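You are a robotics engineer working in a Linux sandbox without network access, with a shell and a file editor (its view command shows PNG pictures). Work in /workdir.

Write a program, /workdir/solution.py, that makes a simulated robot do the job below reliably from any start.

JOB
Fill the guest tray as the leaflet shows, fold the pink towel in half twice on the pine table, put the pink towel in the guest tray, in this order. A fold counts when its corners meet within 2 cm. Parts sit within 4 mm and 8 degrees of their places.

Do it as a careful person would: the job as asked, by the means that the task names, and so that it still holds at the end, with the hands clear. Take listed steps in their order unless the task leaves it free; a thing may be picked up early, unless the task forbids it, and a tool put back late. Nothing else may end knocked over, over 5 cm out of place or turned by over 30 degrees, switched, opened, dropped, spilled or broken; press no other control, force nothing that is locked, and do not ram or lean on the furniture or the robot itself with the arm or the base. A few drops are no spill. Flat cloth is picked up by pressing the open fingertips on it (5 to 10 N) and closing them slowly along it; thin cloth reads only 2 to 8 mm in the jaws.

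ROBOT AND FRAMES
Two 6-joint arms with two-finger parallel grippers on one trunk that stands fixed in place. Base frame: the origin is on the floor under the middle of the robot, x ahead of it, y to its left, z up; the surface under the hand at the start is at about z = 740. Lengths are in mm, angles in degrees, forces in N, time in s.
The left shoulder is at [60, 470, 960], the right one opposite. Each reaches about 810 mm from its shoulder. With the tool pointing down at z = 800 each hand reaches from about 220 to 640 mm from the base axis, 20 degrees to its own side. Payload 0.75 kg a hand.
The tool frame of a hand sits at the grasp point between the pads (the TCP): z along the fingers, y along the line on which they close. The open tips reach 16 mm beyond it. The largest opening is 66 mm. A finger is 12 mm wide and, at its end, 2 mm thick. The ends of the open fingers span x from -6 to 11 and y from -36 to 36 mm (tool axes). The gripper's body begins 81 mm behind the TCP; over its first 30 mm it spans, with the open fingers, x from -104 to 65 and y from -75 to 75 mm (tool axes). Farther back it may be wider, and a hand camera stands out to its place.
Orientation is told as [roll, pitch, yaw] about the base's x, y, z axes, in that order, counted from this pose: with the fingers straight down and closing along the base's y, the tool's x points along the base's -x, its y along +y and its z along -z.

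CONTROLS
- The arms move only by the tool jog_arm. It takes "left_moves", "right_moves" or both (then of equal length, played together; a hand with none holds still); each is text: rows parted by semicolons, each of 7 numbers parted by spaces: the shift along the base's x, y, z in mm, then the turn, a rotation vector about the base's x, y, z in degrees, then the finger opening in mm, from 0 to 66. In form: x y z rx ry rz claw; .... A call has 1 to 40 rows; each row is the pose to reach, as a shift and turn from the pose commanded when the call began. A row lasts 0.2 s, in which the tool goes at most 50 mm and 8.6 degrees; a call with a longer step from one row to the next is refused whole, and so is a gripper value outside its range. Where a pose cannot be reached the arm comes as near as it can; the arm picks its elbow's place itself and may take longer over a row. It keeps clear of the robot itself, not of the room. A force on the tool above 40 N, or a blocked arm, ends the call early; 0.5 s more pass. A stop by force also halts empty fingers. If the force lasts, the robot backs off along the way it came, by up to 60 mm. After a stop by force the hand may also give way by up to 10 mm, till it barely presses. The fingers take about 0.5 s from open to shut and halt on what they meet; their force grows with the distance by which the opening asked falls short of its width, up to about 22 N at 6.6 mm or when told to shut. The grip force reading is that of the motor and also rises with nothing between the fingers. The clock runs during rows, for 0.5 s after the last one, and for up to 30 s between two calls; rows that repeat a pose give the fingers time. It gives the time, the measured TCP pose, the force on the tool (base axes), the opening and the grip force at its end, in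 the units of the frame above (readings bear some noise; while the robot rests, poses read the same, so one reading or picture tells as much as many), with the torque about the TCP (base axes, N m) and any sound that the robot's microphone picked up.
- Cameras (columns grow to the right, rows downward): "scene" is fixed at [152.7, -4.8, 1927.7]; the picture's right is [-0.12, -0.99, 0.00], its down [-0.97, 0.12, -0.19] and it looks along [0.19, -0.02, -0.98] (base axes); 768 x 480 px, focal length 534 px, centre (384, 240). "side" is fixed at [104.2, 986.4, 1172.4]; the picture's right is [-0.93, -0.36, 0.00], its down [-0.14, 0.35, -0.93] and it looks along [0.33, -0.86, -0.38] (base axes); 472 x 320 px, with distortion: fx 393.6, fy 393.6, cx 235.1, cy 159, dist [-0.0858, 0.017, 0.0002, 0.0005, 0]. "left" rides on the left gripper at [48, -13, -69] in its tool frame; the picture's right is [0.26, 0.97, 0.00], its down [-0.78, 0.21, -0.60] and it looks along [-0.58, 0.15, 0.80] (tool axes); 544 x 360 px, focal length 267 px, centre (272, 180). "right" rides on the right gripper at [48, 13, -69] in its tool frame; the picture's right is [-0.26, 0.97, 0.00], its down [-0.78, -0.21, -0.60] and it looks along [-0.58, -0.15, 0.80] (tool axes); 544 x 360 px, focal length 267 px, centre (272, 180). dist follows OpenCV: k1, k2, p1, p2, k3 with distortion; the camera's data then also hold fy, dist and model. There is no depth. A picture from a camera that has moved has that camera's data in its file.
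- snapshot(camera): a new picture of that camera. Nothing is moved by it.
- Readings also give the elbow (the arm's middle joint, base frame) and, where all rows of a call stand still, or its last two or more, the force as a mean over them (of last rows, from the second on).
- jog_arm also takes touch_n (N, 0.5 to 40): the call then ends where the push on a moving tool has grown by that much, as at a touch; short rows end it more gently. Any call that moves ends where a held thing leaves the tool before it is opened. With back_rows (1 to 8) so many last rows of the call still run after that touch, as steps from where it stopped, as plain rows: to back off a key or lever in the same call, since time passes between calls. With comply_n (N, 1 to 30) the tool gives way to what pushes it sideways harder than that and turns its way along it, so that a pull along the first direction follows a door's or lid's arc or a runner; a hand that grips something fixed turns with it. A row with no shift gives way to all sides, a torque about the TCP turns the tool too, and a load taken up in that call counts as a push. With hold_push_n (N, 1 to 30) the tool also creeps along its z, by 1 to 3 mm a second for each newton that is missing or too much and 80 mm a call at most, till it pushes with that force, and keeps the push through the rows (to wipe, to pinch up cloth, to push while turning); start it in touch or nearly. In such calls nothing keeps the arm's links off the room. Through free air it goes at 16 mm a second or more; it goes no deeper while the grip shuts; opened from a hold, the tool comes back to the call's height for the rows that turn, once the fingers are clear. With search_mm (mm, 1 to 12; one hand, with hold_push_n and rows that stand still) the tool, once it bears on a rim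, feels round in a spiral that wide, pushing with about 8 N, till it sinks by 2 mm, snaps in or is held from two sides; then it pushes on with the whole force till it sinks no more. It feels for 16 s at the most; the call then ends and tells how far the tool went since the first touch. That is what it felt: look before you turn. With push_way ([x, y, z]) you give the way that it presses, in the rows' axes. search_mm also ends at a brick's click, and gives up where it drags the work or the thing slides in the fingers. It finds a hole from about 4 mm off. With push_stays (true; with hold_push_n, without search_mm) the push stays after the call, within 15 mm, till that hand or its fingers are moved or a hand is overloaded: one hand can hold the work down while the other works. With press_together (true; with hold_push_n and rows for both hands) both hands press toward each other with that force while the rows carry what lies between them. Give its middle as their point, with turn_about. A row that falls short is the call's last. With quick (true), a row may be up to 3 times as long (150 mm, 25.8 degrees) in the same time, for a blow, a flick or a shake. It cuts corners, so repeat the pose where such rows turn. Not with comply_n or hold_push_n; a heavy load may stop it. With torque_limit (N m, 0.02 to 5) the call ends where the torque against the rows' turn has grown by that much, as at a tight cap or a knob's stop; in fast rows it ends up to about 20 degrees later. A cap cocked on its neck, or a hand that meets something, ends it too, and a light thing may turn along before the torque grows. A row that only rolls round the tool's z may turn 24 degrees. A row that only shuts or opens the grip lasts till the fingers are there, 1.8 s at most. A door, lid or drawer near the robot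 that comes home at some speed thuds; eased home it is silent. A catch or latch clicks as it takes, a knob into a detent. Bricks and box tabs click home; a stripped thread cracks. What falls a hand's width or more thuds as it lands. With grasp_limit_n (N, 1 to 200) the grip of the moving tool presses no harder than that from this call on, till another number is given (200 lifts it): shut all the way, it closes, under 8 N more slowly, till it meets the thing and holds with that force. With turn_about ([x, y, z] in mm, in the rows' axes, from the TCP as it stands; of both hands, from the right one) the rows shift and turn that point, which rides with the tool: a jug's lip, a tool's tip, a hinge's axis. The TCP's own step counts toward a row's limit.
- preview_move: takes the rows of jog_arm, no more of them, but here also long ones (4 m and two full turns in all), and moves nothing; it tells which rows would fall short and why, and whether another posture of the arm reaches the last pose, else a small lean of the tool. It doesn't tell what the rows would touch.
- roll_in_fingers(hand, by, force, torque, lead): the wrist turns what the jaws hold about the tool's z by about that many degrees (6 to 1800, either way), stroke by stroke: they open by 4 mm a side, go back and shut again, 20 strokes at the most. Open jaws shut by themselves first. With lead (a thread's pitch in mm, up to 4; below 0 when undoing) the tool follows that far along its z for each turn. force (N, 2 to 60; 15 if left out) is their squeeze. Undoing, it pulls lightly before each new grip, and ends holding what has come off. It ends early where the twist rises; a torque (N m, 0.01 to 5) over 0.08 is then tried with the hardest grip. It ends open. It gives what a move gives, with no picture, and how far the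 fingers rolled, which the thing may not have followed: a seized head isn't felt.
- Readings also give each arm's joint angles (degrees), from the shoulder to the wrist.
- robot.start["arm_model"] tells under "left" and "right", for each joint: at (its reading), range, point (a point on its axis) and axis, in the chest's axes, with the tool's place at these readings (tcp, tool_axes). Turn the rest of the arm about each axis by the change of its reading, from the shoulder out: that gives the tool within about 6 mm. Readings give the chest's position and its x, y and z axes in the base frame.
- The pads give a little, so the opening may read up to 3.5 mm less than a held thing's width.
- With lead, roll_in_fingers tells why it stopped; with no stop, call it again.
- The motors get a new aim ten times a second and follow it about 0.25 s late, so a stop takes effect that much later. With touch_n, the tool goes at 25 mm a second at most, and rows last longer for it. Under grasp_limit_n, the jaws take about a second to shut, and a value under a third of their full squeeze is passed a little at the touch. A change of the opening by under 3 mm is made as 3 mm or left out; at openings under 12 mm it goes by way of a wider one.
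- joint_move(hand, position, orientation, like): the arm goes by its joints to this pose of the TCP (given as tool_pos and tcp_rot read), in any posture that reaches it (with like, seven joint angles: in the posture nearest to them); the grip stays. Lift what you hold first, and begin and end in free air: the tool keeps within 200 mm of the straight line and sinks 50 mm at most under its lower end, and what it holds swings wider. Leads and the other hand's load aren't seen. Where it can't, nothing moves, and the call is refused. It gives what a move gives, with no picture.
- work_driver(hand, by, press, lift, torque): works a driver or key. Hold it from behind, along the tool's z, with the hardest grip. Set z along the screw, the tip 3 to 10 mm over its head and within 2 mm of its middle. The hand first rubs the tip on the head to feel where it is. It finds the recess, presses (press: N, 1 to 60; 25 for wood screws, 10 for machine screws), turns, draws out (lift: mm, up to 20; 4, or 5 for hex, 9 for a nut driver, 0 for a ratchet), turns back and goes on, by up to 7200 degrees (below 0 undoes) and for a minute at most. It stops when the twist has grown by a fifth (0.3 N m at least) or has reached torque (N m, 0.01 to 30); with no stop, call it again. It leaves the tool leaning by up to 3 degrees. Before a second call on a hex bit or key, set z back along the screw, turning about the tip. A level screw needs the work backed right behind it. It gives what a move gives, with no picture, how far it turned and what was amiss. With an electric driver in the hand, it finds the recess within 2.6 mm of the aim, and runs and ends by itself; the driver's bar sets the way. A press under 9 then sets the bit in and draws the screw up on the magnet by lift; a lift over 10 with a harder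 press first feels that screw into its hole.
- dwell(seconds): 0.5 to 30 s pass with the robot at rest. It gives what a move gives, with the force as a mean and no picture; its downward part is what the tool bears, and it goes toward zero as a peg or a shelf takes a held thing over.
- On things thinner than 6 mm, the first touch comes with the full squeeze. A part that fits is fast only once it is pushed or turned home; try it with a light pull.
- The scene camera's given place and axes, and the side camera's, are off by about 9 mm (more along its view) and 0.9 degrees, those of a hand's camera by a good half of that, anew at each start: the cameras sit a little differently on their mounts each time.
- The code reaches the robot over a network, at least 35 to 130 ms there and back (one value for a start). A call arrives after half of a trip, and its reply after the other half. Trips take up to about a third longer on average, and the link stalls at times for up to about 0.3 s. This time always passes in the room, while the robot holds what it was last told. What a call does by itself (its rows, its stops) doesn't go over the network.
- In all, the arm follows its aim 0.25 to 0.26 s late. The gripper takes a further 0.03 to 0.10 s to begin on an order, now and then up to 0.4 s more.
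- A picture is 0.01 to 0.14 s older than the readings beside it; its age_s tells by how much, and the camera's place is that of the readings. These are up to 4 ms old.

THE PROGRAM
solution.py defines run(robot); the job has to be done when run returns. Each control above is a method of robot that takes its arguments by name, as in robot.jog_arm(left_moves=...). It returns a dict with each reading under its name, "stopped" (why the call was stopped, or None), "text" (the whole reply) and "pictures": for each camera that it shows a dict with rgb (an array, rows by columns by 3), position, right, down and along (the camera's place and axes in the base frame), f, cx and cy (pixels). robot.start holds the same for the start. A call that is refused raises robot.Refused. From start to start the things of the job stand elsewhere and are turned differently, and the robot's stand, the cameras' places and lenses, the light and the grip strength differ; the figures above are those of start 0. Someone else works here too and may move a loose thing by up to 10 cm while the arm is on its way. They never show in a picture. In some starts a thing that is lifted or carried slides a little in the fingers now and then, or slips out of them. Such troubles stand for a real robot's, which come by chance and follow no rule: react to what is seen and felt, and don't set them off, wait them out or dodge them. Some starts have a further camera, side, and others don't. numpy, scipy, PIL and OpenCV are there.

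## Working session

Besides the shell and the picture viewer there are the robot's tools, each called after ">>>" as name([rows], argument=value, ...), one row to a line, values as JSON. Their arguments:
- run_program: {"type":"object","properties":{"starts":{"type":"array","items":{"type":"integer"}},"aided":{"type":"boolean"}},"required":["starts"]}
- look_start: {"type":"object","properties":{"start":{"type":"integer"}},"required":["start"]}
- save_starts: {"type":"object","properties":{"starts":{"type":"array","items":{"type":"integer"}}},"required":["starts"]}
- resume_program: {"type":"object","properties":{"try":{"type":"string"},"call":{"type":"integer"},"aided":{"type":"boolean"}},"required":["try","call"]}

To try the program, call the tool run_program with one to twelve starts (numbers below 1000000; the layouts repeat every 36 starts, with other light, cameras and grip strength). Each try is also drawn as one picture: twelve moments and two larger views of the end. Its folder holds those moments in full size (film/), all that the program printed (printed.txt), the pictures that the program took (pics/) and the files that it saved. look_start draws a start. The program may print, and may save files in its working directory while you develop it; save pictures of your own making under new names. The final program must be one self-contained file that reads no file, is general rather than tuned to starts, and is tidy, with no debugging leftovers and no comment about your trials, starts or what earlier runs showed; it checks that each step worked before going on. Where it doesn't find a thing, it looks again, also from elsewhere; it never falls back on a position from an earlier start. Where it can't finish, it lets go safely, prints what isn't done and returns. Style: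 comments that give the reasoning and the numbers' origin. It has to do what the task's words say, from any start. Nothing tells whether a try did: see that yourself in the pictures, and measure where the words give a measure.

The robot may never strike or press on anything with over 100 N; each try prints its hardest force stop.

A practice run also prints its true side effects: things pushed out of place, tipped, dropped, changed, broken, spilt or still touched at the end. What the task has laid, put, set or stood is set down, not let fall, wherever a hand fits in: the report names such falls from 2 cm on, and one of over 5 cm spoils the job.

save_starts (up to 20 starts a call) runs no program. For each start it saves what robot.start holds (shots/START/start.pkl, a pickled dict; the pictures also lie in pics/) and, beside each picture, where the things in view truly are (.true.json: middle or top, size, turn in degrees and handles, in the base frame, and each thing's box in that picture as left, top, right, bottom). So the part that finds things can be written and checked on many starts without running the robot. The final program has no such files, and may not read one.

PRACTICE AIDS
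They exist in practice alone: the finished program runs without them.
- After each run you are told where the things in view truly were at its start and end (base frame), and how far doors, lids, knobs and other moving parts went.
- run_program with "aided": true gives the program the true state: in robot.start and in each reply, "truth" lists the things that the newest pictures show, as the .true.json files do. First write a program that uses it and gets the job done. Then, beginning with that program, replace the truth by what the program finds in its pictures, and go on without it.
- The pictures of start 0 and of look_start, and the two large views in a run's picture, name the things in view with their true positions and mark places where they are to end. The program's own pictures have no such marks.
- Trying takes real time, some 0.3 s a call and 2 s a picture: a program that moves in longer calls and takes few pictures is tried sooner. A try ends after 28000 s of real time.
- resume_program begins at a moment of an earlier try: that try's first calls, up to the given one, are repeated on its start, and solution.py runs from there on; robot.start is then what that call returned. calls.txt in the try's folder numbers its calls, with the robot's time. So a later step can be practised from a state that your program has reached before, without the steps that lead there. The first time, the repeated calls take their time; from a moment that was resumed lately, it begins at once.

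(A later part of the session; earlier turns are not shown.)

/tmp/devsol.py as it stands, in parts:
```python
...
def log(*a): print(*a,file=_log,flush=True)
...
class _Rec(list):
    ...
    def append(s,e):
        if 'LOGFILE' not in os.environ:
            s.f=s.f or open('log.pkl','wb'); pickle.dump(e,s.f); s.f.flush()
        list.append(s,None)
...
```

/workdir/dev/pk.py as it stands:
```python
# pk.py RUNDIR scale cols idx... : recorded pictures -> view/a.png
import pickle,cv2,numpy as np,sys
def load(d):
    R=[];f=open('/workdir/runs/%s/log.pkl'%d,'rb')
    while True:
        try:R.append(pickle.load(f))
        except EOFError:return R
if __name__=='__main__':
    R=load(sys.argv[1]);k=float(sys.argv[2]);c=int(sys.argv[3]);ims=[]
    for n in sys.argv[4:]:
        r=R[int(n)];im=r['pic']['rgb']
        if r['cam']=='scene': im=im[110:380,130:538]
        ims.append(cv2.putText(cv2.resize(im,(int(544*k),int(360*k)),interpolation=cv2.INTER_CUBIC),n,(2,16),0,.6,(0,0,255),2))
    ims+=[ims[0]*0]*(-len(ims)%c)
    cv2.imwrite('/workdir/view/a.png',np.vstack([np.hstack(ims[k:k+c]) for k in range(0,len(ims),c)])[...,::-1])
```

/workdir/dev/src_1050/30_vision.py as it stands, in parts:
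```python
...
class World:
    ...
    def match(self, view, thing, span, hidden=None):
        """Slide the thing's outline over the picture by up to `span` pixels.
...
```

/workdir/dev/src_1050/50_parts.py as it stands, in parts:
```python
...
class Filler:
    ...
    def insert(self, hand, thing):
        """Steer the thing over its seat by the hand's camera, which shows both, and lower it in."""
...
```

View /workdir/view/a.png

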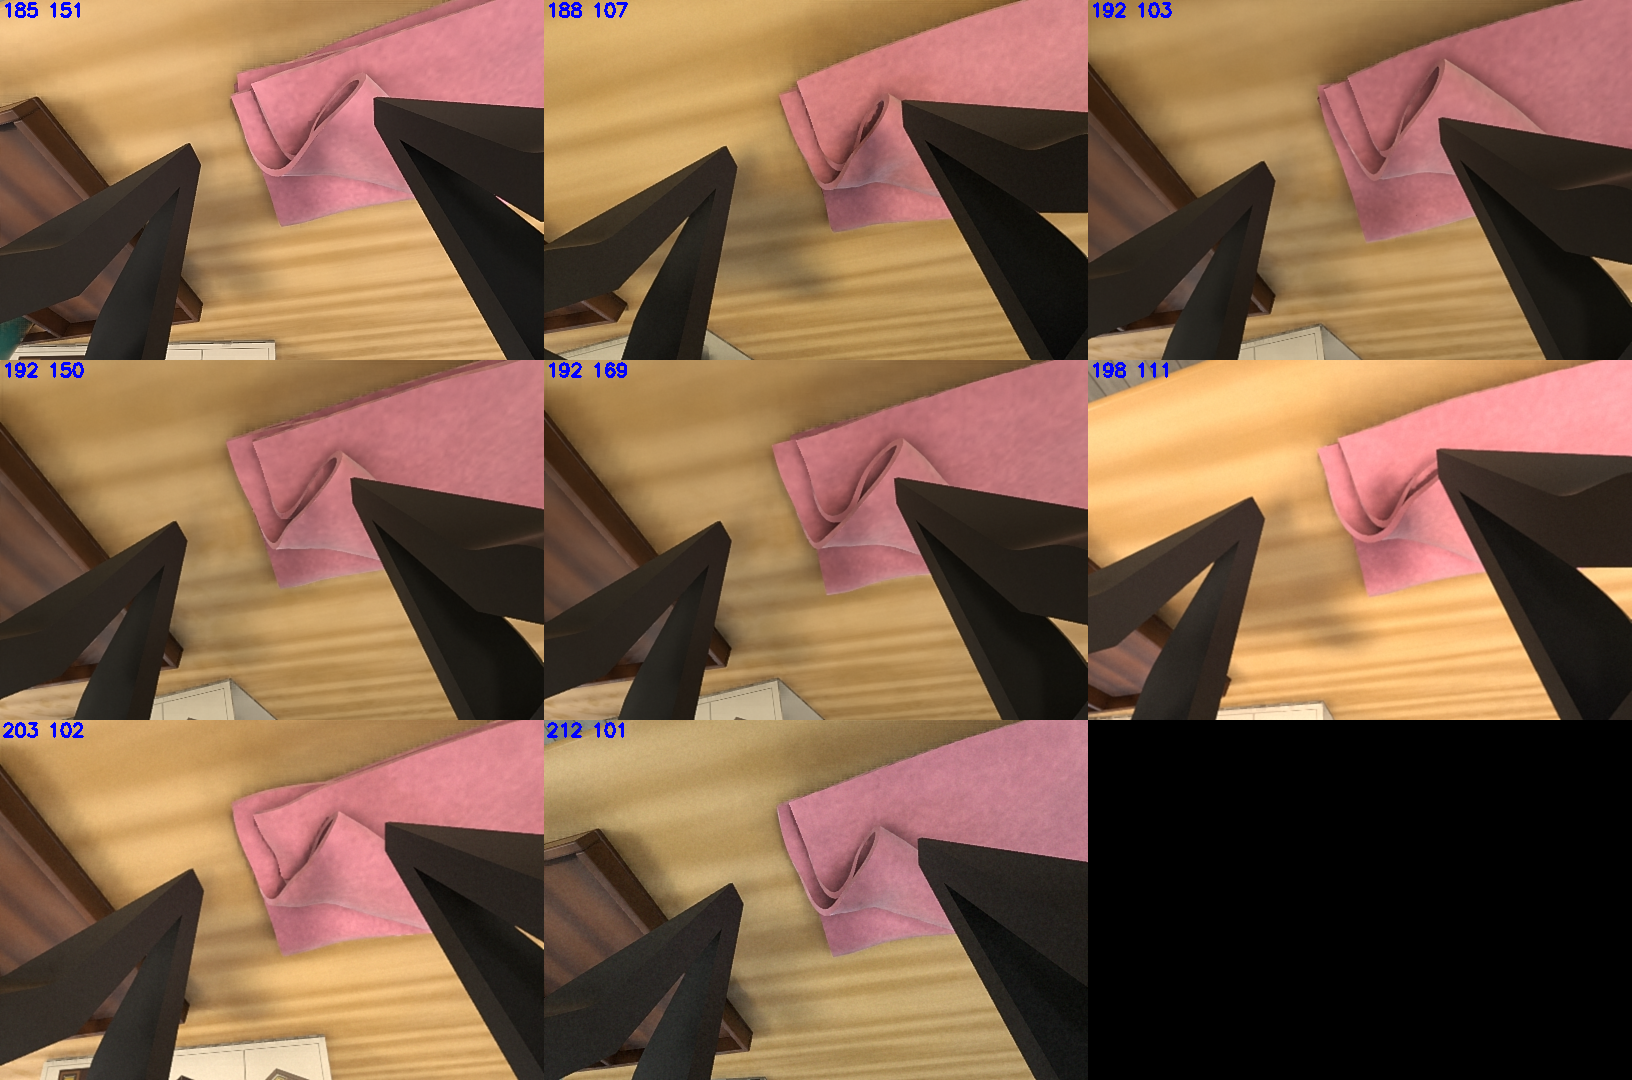

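```bash
cd /workdir; cat > dev/ears.py <<'E'
import sys,cv2,numpy as np,glob,re,os; sys.path.insert(0,'dev')
from pk import load
ims=[]
for d in sorted(glob.glob('runs/%s_start*'%sys.argv[1])):
    R=None; tr=''
    for l in open(d+'/log.txt'):
        if l.startswith('LOOK'): n=int(l.split()[1])
        if l.startswith('TRIAL'): t=eval(l[6:]); tr=' '.join(str(t[k]) for k in ('aside','depth','brush','h2') if k in t)
        if re.match(r'  SEEN[%s]'%sys.argv[2],l):
            R=R or load(os.path.basename(d)); im=cv2.resize(R[n]['pic']['rgb'][10:270,170:470],None,fx=.7,fy=.7,interpolation=cv2.INTER_AREA)
            ims.append(cv2.putText(im,'%s S%s %s'%(d.split('start')[1],l[6],tr),(2,12),0,.42,(0,0,255),1))
ims+=[ims[0]*0]*(-len(ims)%8)
cv2.imwrite('view/a.png',np.vstack([np.hstack(ims[k:k+8]) for k in range(0,len(ims),8)])[...,::-1])
E
python3 dev/ears.py 087 23; cp view/a.png view/b.png; python3 dev/ears.py 084 2
```

```text
(no output)
```

View /workdir/view/b.png

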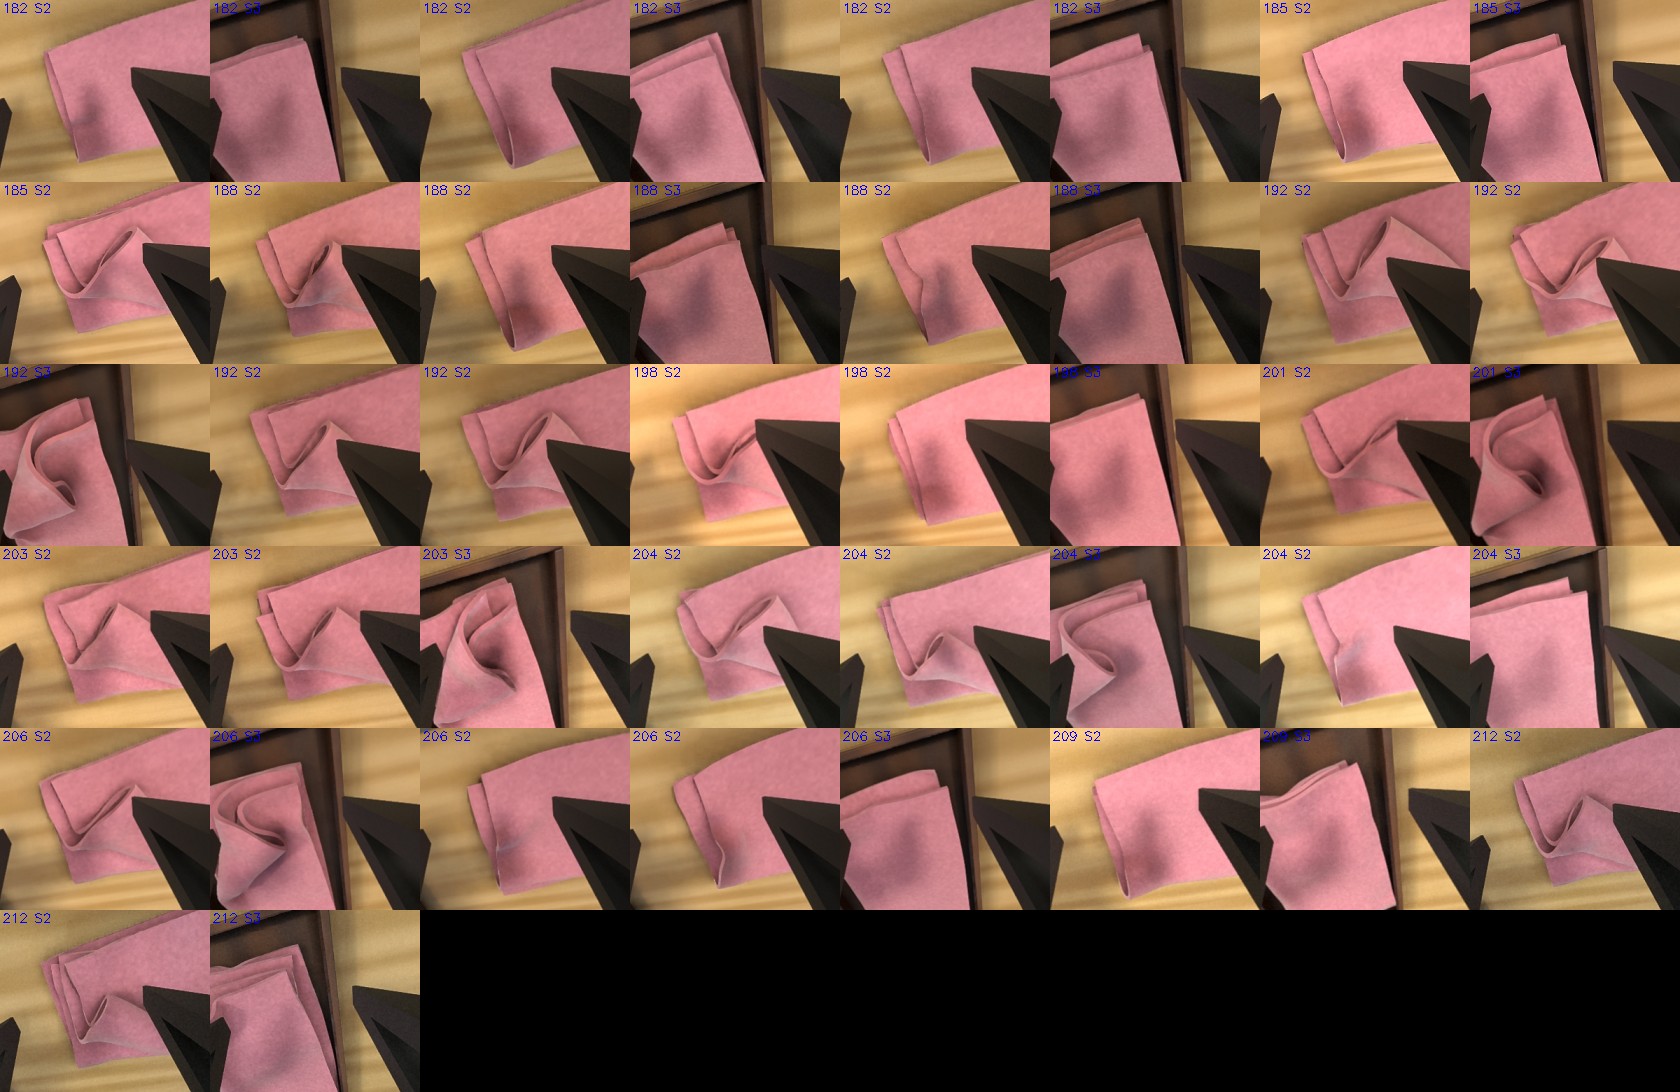

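View /workdir/view/a.png

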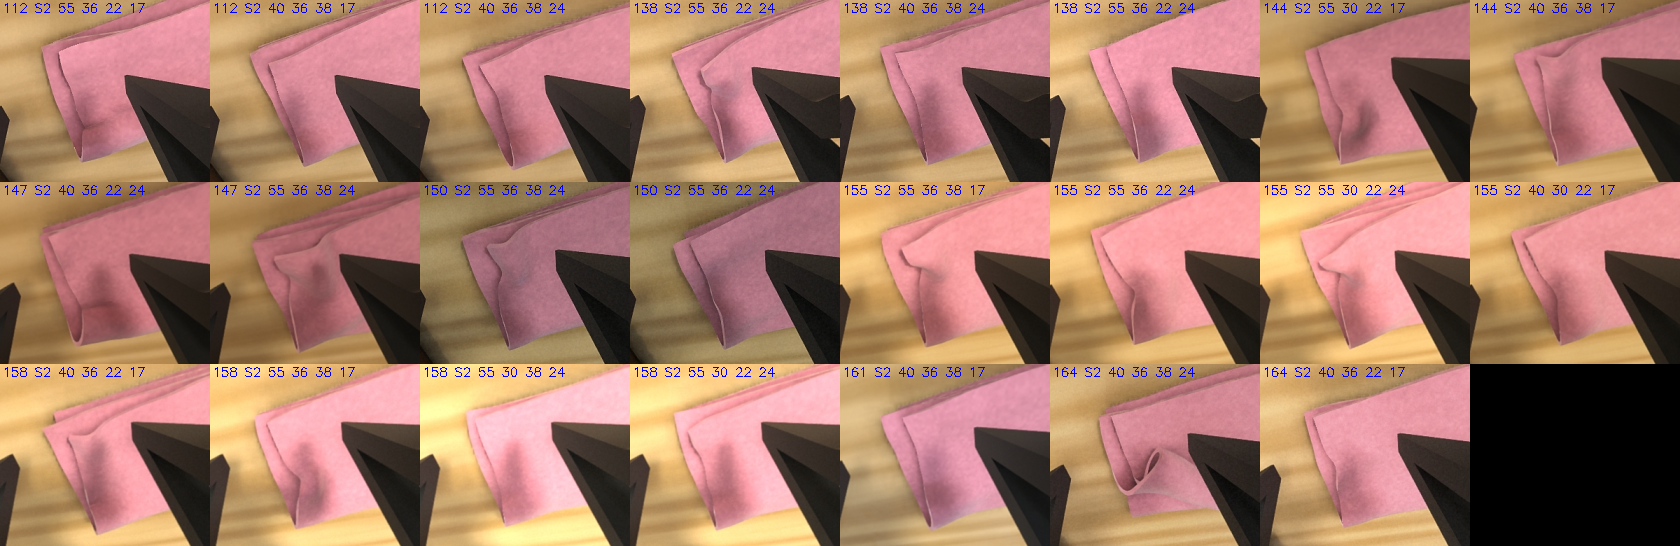

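```bash
cd /workdir; ls src dev; wc -l src/*.py; cat src/70_towel.py
```

```text
dev:
base.py
brief.sh
build.sh
cal_dish.py
cal_dish2.py
cal_tray.py
cal_tray2.py
col.py
col2.py
corners078.pkl
crop.py
ears.py
ed.py
endcheck.py
exp1.py
exp10.py
exp11.py
exp12.py
exp13.py
exp14.py
exp15.py
exp16.py
exp17.py
exp18.py
exp19.py
exp2.py
exp20.py
exp21.py
exp22.py
exp23.py
exp24.py
exp25.py
exp26.py
exp27.py
exp28.py
exp29.py
exp3.py
exp30.py
exp31.py
exp32.py
exp33.py
exp34.py
exp4.py
exp5.py
exp6.py
exp7.py
exp8.py
exp9.py
fits.py
fs.py
hooks.py
hp.py
jt.py
jt2.py
jt3.py
last.py
last.sh
leaf.py
lg.sh
lp.py
lq.py
lr.py
lv.py
main.py
main2.py
mont.py
mv.py
near.py
off.py
offt.py
pc.py
pics.py
pin.py
pk.py
reg.py
replay.py
rp.py
sc.py
sc2.py
sc3.py
sc4.py
sc5.py
sc6.py
sc7.py
show.py
sl.py
sp.py
src_0130
src_0150
src_0320
src_0435
src_0540
src_0755
src_0845
src_1045
src_1050
st.py
stops.py
story.sh
t1.py
t10.py
t11.py
t12.py
t13.py
t14.py
t15.py
t16.py
t17.py
t18.py
t19.py
t2.py
t20.py
t21.py
t22.py
t23.py
t24.py
t25.py
t26.py
t27.py
t28.py
t29.py
t3.py
t30.py
t31.py
t32.py
t33.py
t34.py
t35.py
t36.py
t37.py
t38.py
t39.py
t4.py
t40.py
t41.py
t42.py
t5.py
t6.py
t7.py
t8.py
t9.py
tc.py
tile.py
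tl.sh
tl5.sh
top.py
tr.py
trace.py
tri.sh
ts.py
tw.py
tw2.py
vis.py

src:
10_motion.py
20_shapes.py
30_vision.py
40_table.py
50_parts.py
60_cloth.py
70_towel.py
80_run.py
   355 src/10_motion.py
    75 src/20_shapes.py
   523 src/30_vision.py
   174 src/40_table.py
   467 src/50_parts.py
   155 src/60_cloth.py
   607 src/70_towel.py
    23 src/80_run.py
  2379 total


# --------------------------------------------------------------------------
# Spreading, folding and stowing the towel
# --------------------------------------------------------------------------

TIPS = np.array([2.5, 0.0, TIP])         # the middle between the fingertips, in tool axes
# The towel is strung out along this x, from where it hangs to where the left hand ends.
STRING_X, HANG_Y, STRING_END = 390.0, -10.0, 480.0
# How far inside a tip or an edge the inner finger pins the cloth. Less slips out.
STRIP_DEPTH, EDGE_DEPTH, TIP_DEPTH = 30.0, 38.0, 40.0
# How far along an edge from its corner one layer is held, and the packet. Held
# nearer to its middle, the packet hangs straighter, but its corners droop and are tucked in.
BESIDE, ASIDE = 20.0, 43.0
# The pinch of the packet, told for one corner of the outer fingertip: how far inside the edge and how high it
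# is, the opening, and the tool's lean, tilt and yaw. An edge clings to the tip that pushes it, and pushed along
# the table it would crumple. So the tip goes the way of a page being turned, toward the waiting inner finger.
PAGE_PUSH = [(depth, 1, OPEN, 24, 0, 8) for depth in (-20, -20, -20, -20, -20, -13, -6, 0, 5, 9, 9)]
# The lowest layer lies only on the very end of the tip. Tilting about the one corner puts the other 6 mm over it.
PAGE_TURN = [(11, 10, 60, 20, 0, 10), (14, 20, 55, 15, 0, 12), (19, 28, 50, 12, 3, 14), (25, 32, 45, 10, 10, 16),
             (29, 33, 42, 10, 18, 16), (31, 34, 40, 10, 26, 16), (32, 34, 38, 10, 35, 14), (32, 34, 35, 10, 35, 7),
             (32, 34, 30, 10, 35, 0), (33, 34, 22, 10, 35, 0), *((34, 34, opening, 10, 35, 0) for opening in (14, 5, 0, 0))]
PAGE_BACK = [(*row, 10, 35, 0) for row in ((33, 35, 10), (30, 35, 22), (24, 33, 36), (15, 28, 48), (7, 24, 56))]
HANG_LEAN = 28
MEET = 20.0                              # the job's measure for a fold
V=dict(landr=29,landl=35,ry=-6,ly=-8,aside=40,depth=36,in2=29,h2=20,brush=28,rim=3,thick=9.7,swerve=20,drag=20)


def tips(hand):
    return hand.place + hand.axes @ TIPS


def over(spot, axes, height, opening=0.0):
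    """The pose with the fingertips round a spot, the lower one so high over the table."""
    lowest = (np.vstack([finger_section(side, opening, 0) for side in (-1, 1)]) @ axes[2]).min()
    return at_height(spot - axes @ TIPS, TABLE_Z + height - lowest), axes


def leant(axes, inward, lean):
    """These tool axes, with the fingers pointing so much more inward."""
    return rot_vec(lean * np.cross(inward, UP)) @ axes


def page_pose(edge, inward, row):
    """The pose for a row of the packet's pinch, at an edge that lies so."""
    depth, height, opening, lean, tilt, yaw = row
    axes = rot_z(yaw) @ leant(tool_axes(heading(inward) - 90, tilt, 180), inward, lean)
    corner = edge + depth * inward + 5 * np.cross(inward, UP) + (height + 0.7) * UP
    return corner - axes @ finger_section(1, opening, 0)[2], axes, opening


def page_held(edge, inward, further, higher, lean=HANG_LEAN):
    """The pose that holds the packet's end so much further in and higher up than it was pinched."""
    depth, height, opening, _, tilt, yaw = PAGE_TURN[-1]
    return page_pose(edge, inward, (depth + further, height + higher, opening, lean, tilt, yaw))


class Spoilt(Failed):
    """A fold has come out badly, and only spreading the towel again helps."""


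class Stance:
    """Where a hand holds cloth, with the jaws closing along `inward`. The fingers
    point that way by one of the `leans`, the first if possible. With flip = -1
    the cloth has been turned over, so that the fingers have changed sides."""

    def __init__(self, spot, inward, leans, flip=1, opening=0.0, height=0.0):
        self.spot, self.inward, self.leans, self.flip = spot, inward, leans, flip
        self.opening, self.height = opening, height

    def axes(self, way, tilt, lean):
        return leant(tool_axes(heading(self.inward) + 90 * way * self.flip, tilt), self.inward, lean)


class Folder:
    """The towel begins as a heap, in which no corner can be told. But the lowest
    point of a hanging cloth is a corner, and the lowest point when it hangs by
    a corner is the opposite one. From those two it is spread, then folded."""

    def __init__(self, table):
        self.table, self.rig, self.world = table, table.rig, table.world
        self.folds = 0                       # 3 once it has been laid in the tray
        self.centre = None                   # of the towel, as last seen lying
        # The folds cover three corners: the two at the strip's right end, and the upper one at its left end,
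        # which is kept as its distance from the lower one along the end.
        self.lowest, self.second, self.skew = None, None, 0.0
        self.rounds = self.mishaps = 0       # the latter counts failed rounds in a row

    @property
    def home(self):
        """Where the near right corner is to lie: within both hands' reach, and clear of the tray."""
        return np.array([320.0, max(-8, self.table.tray.corners()[:, 1].max() + 80), TABLE_Z])

    # ---- holding cloth

    def strain(self, hand, pose, opening, heights):
        """How hard a pose is on the wrist; infinite if it is out of reach or something is in the way."""
        # The robot keeps its hands off its own platform, which ends at x = 250.
        if not (hand.can_reach(*pose) and hand.can_reach(*raised(pose, 40))) or (pose[0] - 60 * pose[1][:, 2])[0] < 256:
            return np.inf
        if self.table.clearance(gripper_points(hand, opening), raised(pose, 1), heights) < 0:
            return np.inf
        q = hand.joints(*pose) - hand.zero
        return 0.03 * abs(q[5]) + 0.5 * np.maximum([abs(q[5]) - 145, 50 - q[2], 25 - q[4], abs(q[3]) - 80], 0).sum()

    def choose(self, hand, *stances):
        """The cheapest tool axes for one hold through these stances, and their cost. A tilt
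        about the closing line gains reach; it is the same in all, or the cloth would be wrung."""
        heights, best = self.table.heights(heap=0), (np.inf, None)
        for tilt, way in sorted(itertools.product(range(-44, 45, 4), (1, -1)), key=lambda pair: abs(pair[0])):
            cost, chosen = abs(tilt), []
            for stance in stances:
                if cost < best[0]:
                    options = [(abs(lean - stance.leans[0]), stance.axes(way, tilt, lean)) for lean in stance.leans]
                    more, axes = min(((more + self.strain(hand, over(stance.spot, axes, stance.height, stance.opening),
                                                          stance.opening, heights), axes) for more, axes in options),
                                     key=lambda pair: pair[0])
                    cost, chosen = cost + more, chosen + [axes]
            if cost < best[0]:
                best = (cost, chosen)
        return best

    def plan(self, hand, *stances):
        cost, chosen = self.choose(hand, *stances)
        if cost == np.inf:
            raise Failed("the towel lies out of the %s hand's reach" % hand.name)
        log('  plan',hand.name,'cost %.0f'%cost,[(round(np.degrees(np.arcsin(a[:,2]@s.inward))),np.int32(hand.joints(*over(s.spot,a,0))).tolist()) for a,s in zip(chosen,stances)])
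        return chosen

    def pinch(self, holds, depth, opening, force=7.0, under=0.0):
        """The inner finger pins the cloth so deep inside an edge, while the outer one
        sweeps over the table and lifts the edge against it. Each hand's hold is
        the edge, the way inward, and the tool's axes. Layers so thick `under` it are left lying."""
        rig = self.rig
        rows = {hand: [(*over(edge + (depth - abs(axes[:, 1] @ inward) * width / 2) * inward, axes, 1 + under, width), width)
                       for width in np.linspace(opening, 0, 9)] for hand, (edge, inward, axes) in holds.items()}
        self.table.travel({hand: (*raised(poses[0], 45), poses[0][2]) for hand, poses in rows.items()}, 20)
        for hand, poses in rows.items():
            rig.approach(hand, raised(poses[0], 3))
        # Five rows give the push time to find the table, whose height is known to 3 mm.
        rig.play({hand: poses[:1] * 4 + poses + poses[-1:] for hand, poses in rows.items()}, False,
                 hold_push_n=force, push_way=[0, 0, -1])
        rig.expect({})
        if any(hand.opening for hand in rows):
            rig.grip({hand: 0 for hand in rows}, 3)
        log('  closed',[(h.width,round((tips(h)-e)@u),round(tips(h)[2]-740)) for h,(e,u,s) in holds.items()])
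        for hand in rows:
            rig.jump(hand, *raised(hand.pose(), 30))
        self.check(*rows)

    def check(self, *hands):
        """One layer reads 2.2 mm or more in the jaws."""
        if self.rig.stopped:
            raise Failed(self.rig.stopped)
        for hand in hands:
            if hand.width < 1.0:
                raise Failed("the %s hand has lost the towel" % hand.name)

    def haul(self, paths, step=28.0):
        self.rig.move(paths, step, free=False)
        self.check(*paths)
        self.rig.expect({hand: path[-1] for hand, path in paths.items()})

    def release(self, outward, brush=22):
        """The pinch in reverse: the inner finger stays, and the cloth unrolls after the outer one."""
        self.rig.play({hand: [(at_height(hand.place + way * opening / 2, hand.place[2] + abs(hand.axes[2, 1]) * opening / 2),
                               hand.axes, opening) for opening in (11, 22, 33, 44)] for hand, way in outward.items()}, False)
        # On its way out, the inner finger brushes down a flap that has stayed upright.
        self.rig.move({hand: [(hand.place + brush * way + 2 * UP, hand.axes), (hand.place + (brush + 8) * way + 60 * UP, hand.axes)]
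                       for hand, way in outward.items()}, 15, free=False)

    def inspect(self, goals):
        """Measure each hand's corner from close by, with the wrist as it will be at work. Returns the views."""
        self.table.travel({hand: (*self.table.look_pose(hand, corner.place + 30 * corner.inward, axes, 190), OPEN)
                           for hand, (corner, axes) in goals.items()}, 20)
        views = {hand: self.world.look(hand.name) for hand in goals}
        for hand, (corner, _) in goals.items():
            was=corner.place
            corner.fit(views[hand], 20)
            n=corner.fit(views[hand], 8)
            log('  inspect',hand.name,n,corner.place-was,cerr(corner))
            if n < (1 if self.mishaps else 2):
                raise Failed("a corner of the towel is not where it was")
        return views

    def stack(self, hand, corner, axes=DOWN):
        """The corners that show in a stack of them, the top one first."""
        return corner.layers(self.inspect({hand: (corner, axes)})[hand])

    def demand(self, corners, within):
        """Make sure that these corners meet. If they do not, the towel is to be spread out anew."""
        seen(self,corners)
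        if gap(corners) > within:
            raise Spoilt("its corners lie %.0f mm apart" % gap(corners))

    # ---- spreading

    def take_tip(self, hand, shape, ways, under=0.0):
        """Pinch the outline's farthest point in the first of these ways that the hand
        can reach. Returns whether there was one."""
        for way in ways:
            tip, inward = shape.tip(toward(way))
            cost, chosen = self.choose(hand, Stance(tip + 10 * inward, inward, (5, 10, 15, 20), opening=56))
            if cost < np.inf:
                log('  take',hand.name,tip,heading(inward),'cost %.0f'%cost)
                self.pinch({hand: (tip, inward, chosen[0])}, TIP_DEPTH, 56, under=under)
                return True
        return False

    def take_ridge(self, hand, shape):
        """Press both fingers on the cloth, well inside its outline, and shut them evenly.
        A sweep from the edge would drag the tray along. Returns whether a place was in reach."""
        inside = CELL * ndimage.distance_transform_edt(self.table.towel & (self.table.heights(heap=0, margin=20) < TABLE_Z + BOARD_Z))
        for least, turn in itertools.product((0.9, 0.5), 50 * self.rounds + np.arange(0, 180, 45)):
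            spots = GROUND[inside > least * inside.max()]
            for spot in spots[np.argsort(np.linalg.norm(spots - hand.shoulder, axis=1))[:1]]:
                cost, chosen = self.choose(hand, Stance(spot, toward(turn), (0,), opening=OPEN, height=BOARD_Z + 2))
                if cost < np.inf:
                    log('  ridge',spot,turn)
                    pose = over(spot, chosen[0], HEAP_HEIGHT, OPEN)
                    self.table.travel({hand: (*pose, OPEN)}, 20)
                    # The push finds the cloth at 16 mm/s or more, which takes up to 20 rows.
                    openings = [OPEN] * 21 + [*np.linspace(OPEN, 0, 12)]
                    for _ in range(4):    # the robot breaks off where a rising fold falls back
                        self.rig.play({hand: [(*pose, opening) for opening in openings]}, False, hold_push_n=8, push_way=[0, 0, -1])
                        if not self.rig.stopped:
                            break
                        pose, openings = hand.pose(), np.linspace(hand.width, 0, 9)
                    self.rig.jump(hand, *raised(hand.pose(), 30))
                    self.check(hand)
                    return True
        return False

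    def fetch(self, shape):
        """What lies on the tray, or out of the left hand's reach, the right one brings to the middle of the table."""
< truncated lines 410-519 >
...taker: taker.side * LEFT})
        self.pinch({taker: (edge, inward, taking)}, TIP_DEPTH, 56)
        self.lay_out({taker: laying, keeper: keeper.axes}, LENGTH - 60, (510, 70), (520, 25))
        self.release({taker: -end.inward, keeper: keeper.side * LEFT})

    # ---- folding

    def home_corners(self):
        """The two near corners as they are meant to lie."""
        return {self.rig.right: Corner(self.home, [LEFT, AHEAD], LAYER),
                self.rig.left: Corner(self.home + LENGTH * LEFT, [AHEAD, -LEFT], LAYER)}

    @staticmethod
    def near_edge(hand, corner):
        """Where a hand holds the near edge beside its corner, and the way into the cloth there."""
        return corner.beside(0 if hand.side < 0 else 1, BESIDE)

    def landing(self, hand, corner):
        """Where a hand lets go of a corner, so that it falls on this one."""
        edge, inward = self.near_edge(hand, corner)
        inside, leftward = (V['landl'], V['ly']) if hand is self.rig.left else (V['landr'], V['ry'])
        return Stance(edge + inside * inward + leftward * LEFT, inward, (-15, -10), height=16)

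    def first_stances(self, hand, corner):
        edge, inward = self.near_edge(hand, corner)
        return Stance(edge + 14 * inward, inward, (5, 9), opening=48), self.landing(hand, self.home_corners()[hand])

    def first_fold(self, held):
        """Pick the towel up by the corners of a long edge, lay half of it down, and bring
        those corners back onto the other two. That makes a strip along y."""
        rig = self.rig
        plans = {hand: self.plan(hand, *self.first_stances(hand, corner)) for hand, corner in held.items()}
        seen = {hand: corner.place for hand, corner in held.items()}
        self.inspect({hand: (corner, plans[hand][0]) for hand, corner in held.items()})
        self.pinch({hand: (*self.near_edge(hand, corner), plans[hand][0]) for hand, corner in held.items()}, EDGE_DEPTH, 48)
        axes, span = {hand: plans[hand][1] for hand in rig.hands}, norm(tips(rig.left) - tips(rig.right)) - 10
        for _ in range(3):
            self.lay_out(axes, span, (495, 100))
            shape, lower = Shape(self.world.look("scene")), self.home_corners()
            ok=[shape.has(corner, 45) or shape.hides(corner) for corner in lower.values()]
            show(self.table,'half %s %s'%(ok,[(c.place,round(c.gap),cerr(c)) for c in lower.values()]))
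            if all(ok) and self.long_edge(lower):
                break
        else:
            raise Failed("the towel does not hang flat")
        for hand in rig.hands:    # the scene camera errs here as it did at the corners now held
            lower[hand].place = lower[hand].place + held[hand].place - seen[hand]
        # The hands stop short, where the lower corners still show, since those may have been dragged.
        self.haul({hand: [over(self.landing(hand, corner).spot + short * AHEAD, axes[hand], height)
                          for short, height in ((90, 92), (60, 66), (35, 38))] for hand, corner in lower.items()}, 20)
        for hand, corner in lower.items():
            was=corner.place
            n=corner.fit(self.world.look(hand.name), 16, (44, 80) if hand is rig.left else (80, 44))
            log('  hover',hand.name,n,corner.place-was,cerr(corner))
        ends = {hand: self.landing(hand, corner) for hand, corner in lower.items()}
        self.haul({hand: [over(end.spot, axes[hand], end.height + more) for more in (10, 0)] for hand, end in ends.items()}, 12)
        log('  landed',[(np.round(h.place-over(e.spot,axes[h],e.height)[0],1).tolist(),h.width) for h,e in ends.items()]); show(self.table,'landed')
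        self.release({hand: -end.inward for hand, end in ends.items()})
        self.lowest = lower[rig.right]

    def turn_over(self, hand, goal):
        """Swing the held end of the strip through an arch, a little lower than half the strip is long."""
        start, path = tips(hand), []
        for t in np.linspace(0, 1, 15)[1:]:
            done = (1 - np.cos(np.pi * t)) / 4 + t / 2
            path.append(over(start + done * (goal[0] + goal[1] @ TIPS - start), hand.between(hand.pose(), goal, done)[1],
                             150 * np.sin(np.pi * t) + 20 + 16 * t))
        self.rig.play({hand: path}, False)
        self.check(hand)

    def second_fold(self, corners):
        """The left end goes onto the right one. Only the left hand reaches both."""
        left, right = self.rig.hands
        self.second = self.stack(right, corners[0])[0]
        self.demand([self.lowest.place, self.second], MEET)
        self.table.park(right)

        def stances(middle):
            # The inner layer has the shorter way round the fold and comes out 15 mm longer. Each end gets half of that.
            (edge, inward), (along, back) = corners[3].beside(0, V['aside']), self.lowest.edges[::-1]
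            return (Stance(edge + 10 * inward, inward, (14,), opening=44),
                    Stance(middle + (V['aside'] - 4 - self.skew / 2) * along + V['in2'] * back, back, (15, 10, 5, 0, -5, -10), -1, height=V['h2']))

        taking, laying = self.plan(left, *stances(corners[0].place))
        middle = self.stack(left, corners[0], laying).mean(0)
        ends = self.stack(left, corners[3], taking)
        self.skew = (ends[0] - ends[3]) @ corners[3].edges[0]
        self.demand(ends, MEET)
        source, target = stances(middle)
        taking, laying = self.plan(left, source, target)
        self.pinch({left: (*corners[3].beside(0, V['aside']), taking)}, V['depth'], V['depth'] + 14, 5)
        self.turn_over(left, over(target.spot, laying, 0))
        self.haul({left: [over(target.spot, laying, target.height)]}, 8)
        log('  landed',left.place-over(target.spot,laying,target.height)[0],left.width)
        self.release({left: -target.inward}, V['brush'])

    # ---- stowing

    def open_end(self):
        """Where the packet is taken, and the way into it, turned as far as the wrist needs."""
        edge, heights = self.lowest.place + ASIDE * self.lowest.edges[1] - V['rim'] * LEFT, self.table.heights(heap=0)
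        for angle in min(heading(self.lowest.edges[0]), 95) - np.arange(0, 16, 3):
            poses = [page_pose(edge, toward(angle), row) for row in (PAGE_PUSH[0], PAGE_TURN[1])]
            if all(self.strain(self.rig.right, pose[:2], pose[2], heights) < np.inf for pose in poses):
                return edge, toward(angle)
        raise Spoilt("it lies out of the right hand's reach")

    def take_packet(self):
        """Get all four layers of the open end between the right hand's fingers, and let the packet hang."""
        rig, right = self.rig, self.rig.right
        edge, inward = self.open_end()
        push = [page_pose(edge, inward, row) for row in PAGE_PUSH]
        self.table.travel({right: (*raised(push[0], 45), OPEN)}, 20)
        rig.approach(right, raised(push[0], 3))
        # The tip has to meet the lowest layer, 6 mm thick, so it is pressed on the table.
        rig.play({right: push}, False, hold_push_n=3, push_way=[0, 0, -1])
        edge = edge + (right.place[2] - push[-1][0][2] + 1) * UP
        log('  pushed rim %.0f dz %.1f'%(rim(edge,inward),edge[2]-740))
        rig.play({right: [page_pose(edge, inward, row) for row in PAGE_TURN]}, False)
        stage(self,'closed')
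        self.check(right)
        self.haul({right: [page_held(edge, inward, 25, 56, 14)]}, 20)
        # With the end lifted, the table shows where it lay, unless a layer has stayed there.
        view = self.world.look("right")
        below = [edge + depth * inward + aside * np.cross(inward, UP) + LAYER * UP for depth in (25, 30, 35) for aside in range(-20, 6, 5)]
        stayed = sample(view.likeness("pink"), view.project(below)).mean()
        log('  lifted',right.width,'stayed %.2f'%stayed,'MISS'*bool(missed()),stack())
        # Four layers read 8 to 9 mm, and more if one is doubled back.
        if stayed > 0.35 or right.width > V['thick']:
            self.haul({right: [page_held(edge, inward, 0, 0, 10)]}, 12)
            self.turn_down(edge, inward)
            raise Spoilt("its layers did not come evenly between the fingers")
        self.haul({right: [page_held(edge, inward, 100, 228)]}, 22)

    def turn_down(self, edge, inward):
        """Let the held end fall back after the outer finger, and draw the hand off."""
        right = self.rig.right
        self.rig.play({right: [page_pose(edge, inward, row) for row in PAGE_BACK]}, False)
        self.rig.move({right: [(right.place - back * inward + up * UP, right.axes) for back, up in ((18, 6), (30, 60))]}, 12, free=False)

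    def lay_packet(self, edge, inward):
        """Lay the hanging packet down briskly, fold first, so that its open end comes to lie at this edge."""
        right = self.rig.right
        # Held off its middle, it hangs askew. So the sweep begins further to the right.
        aside = V['swerve'] * np.cross(inward, UP)
        # The hand draws back as fast as it sinks, and drags the packet a little. Slack would rise in a hump.
        d=V['drag']
        sweep = [page_held(edge + share * aside, inward, further+d, higher) for further, higher, share
                 in ((165, 223, 1), (120, 163, 1), (75, 118, 0.7), (45, 83, 0.4), (25, 58, 0.2))]
        self.haul({right: sweep[:1]}, 22)
        self.rig.robot.dwell(seconds=1)
        stage(self,'hang')
        self.rig.play({right: sweep[1:]}, False, quick=True)
        self.haul({right: [page_held(edge, inward, 5, 20, 16), page_held(edge, inward, 0, 0, 10)]}, 20)
        stage(self,'laid')
        self.turn_down(edge, inward)

    def stow(self, corner):
        """Take the packet by its open end, which locks the corners together, and lay it along the bay."""
        shown = self.stack(self.rig.right, corner)
        third = shown[0] + self.skew * corner.edges[1] - 6 * corner.edges[0]
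        self.demand([self.lowest.place, self.second, third, *shown], MEET - 3)
        self.take_packet()
        place, axes = self.table.tray.pose()
        # The end falls 4 mm beyond its aim.
        self.lay_packet(place + axes @ (TOWEL_BAY[0] + [4 - LENGTH / 4, WIDTH / 4 - 2 - ASIDE, 1]), level(axes[:, 0]))

    # ---- judging, and the next step

    @staticmethod
    def long_edge(corners):
        one, other = corners.values()
        return bool(one and other) and abs(norm(one.place - other.place) - LENGTH) < 28

    @staticmethod
    def measures(shape, corners, length, width):
        """Whether the towel lies as a rectangle of this size along y and x, with all four corners."""
        if None in corners:
            return False
        sides = [norm(corners[k].place - corners[k - 1].place) for k in range(4)]
        log('  sides',np.int32(sides),'area %.2f'%(shape.area/length/width))
        return (max(abs(sides[0] - length), abs(sides[2] - length) - 15, abs(sides[1] - width), abs(sides[3] - width)) < 22
                and 0.93 < shape.area / (length * width) < 1.2)

    def check_stowed(self, shape):
        """It has to lie within the bay's walls, with its corners together."""
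        place, axes = self.table.tray.pose()
        inside = ((shape.outline - place) @ axes - TOWEL_BAY[0])[:, :2]
        log('  inside',inside.min(0),inside.max(0),'area %.2f'%(shape.area / (LENGTH * WIDTH / 4)))
        if (np.abs(inside) > TOWEL_BAY[1] + 12).any() or not 0.9 < shape.area / (LENGTH * WIDTH / 4) < 1.4:
            raise Spoilt("it does not lie flat in the tray")
        near = inside[(inside @ [-1, 1]).argmax()]
        corner = Corner(place + axes @ (TOWEL_BAY[0] + [*near, 0]), [level(axes[:, 0]), level(-axes[:, 1])], 4 * LAYER)
        self.demand(self.stack(self.rig.right, corner, tool_axes(heading(axes[:, 0]))), MEET)

    def step(self, shape):
        """Do what comes next for the towel as it lies. Returns whether the work is done."""
        left, right = self.rig.hands
        corners = shape.corners(LAYER * 2 ** min(self.folds, 2))
        show(self.table,'STEP folds %d area %.2f %s'%(self.folds,shape.area/LENGTH/WIDTH,[c and round(c.gap) for c in corners]))
        if self.mishaps > 2:                 # as it lies, it is no use trying again
            corners = [None] * 4
        near = {right: corners[0], left: corners[3]}
        if self.folds == 3 and self.mishaps <= 2:
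            self.check_stowed(shape)
            return True
        if self.folds == 2 and self.measures(shape, corners, LENGTH / 2 + 8, WIDTH / 2 + 8):
            checkpoint('fold2_%d'%self.rounds,self)
            self.stow(corners[0])
            self.folds = 3
        elif self.folds == 1 and self.measures(shape, corners, LENGTH, WIDTH / 2 + 4):
            checkpoint('fold1_%d'%self.rounds,self)
            self.second_fold(corners)
            self.folds = 2
        elif (shape.area > 0.7 * LENGTH * WIDTH and self.long_edge(near)
              and all(self.choose(hand, *self.first_stances(hand, corner))[0] < np.inf for hand, corner in near.items())):
            checkpoint('flat_%d'%self.rounds,self)
            self.folds = 0
            self.first_fold(near)
            self.folds = 1
        else:
            self.spread(shape)
        return False

    def recover(self):
        """After a mishap: lay down what is still held."""
        for hand in self.rig.hands:
            if hand.opening == 0 and hand.width < 1.0:
                self.rig.grip({hand: 40})
                self.rig.move({hand: [raised(hand.pose(), 50)]}, 20)
        holding = [hand for hand in self.rig.hands if hand.opening == 0]
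        for hand in holding:
            high = tips(hand)[2] > TABLE_Z + 70
            if high:
                self.put_down(hand, np.array([STRING_X + 30, 150 + 130 * hand.side, TABLE_Z]))
            else:
                self.rig.move({hand: [over(tips(hand), hand.axes, 8)]}, 10, free=False)
                self.release({hand: level(self.centre - tips(hand)) * -1})

    def find(self):
        """The towel's shape as the scene camera shows it, or else a hand's."""
        view = self.table.overview()
        self.table.follow(view, self.table.tray)
        for view in itertools.chain([view], self.table.tour()):
            with contextlib.suppress(Failed):
                return Shape(view)
        raise Failed("the towel is not to be seen")

    def work(self):
        trouble = "it does not come to lie as it should"
        for self.rounds in range(60):
            shape = self.find()
            self.centre = shape.outline.mean(0)
            try:
                if self.step(shape):
                    return
                self.mishaps = 0
            except Failed as failure:
                trouble, self.mishaps = str(failure), 3 if isinstance(failure, Spoilt) else (self.mishaps + 1) % 4
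                log('FAILED',trouble)
                with contextlib.suppress(Failed):
                    self.recover()
        raise Failed("the towel is not %s: %s" % ("folded" if self.folds < 2 else "in the tray", trouble))
```

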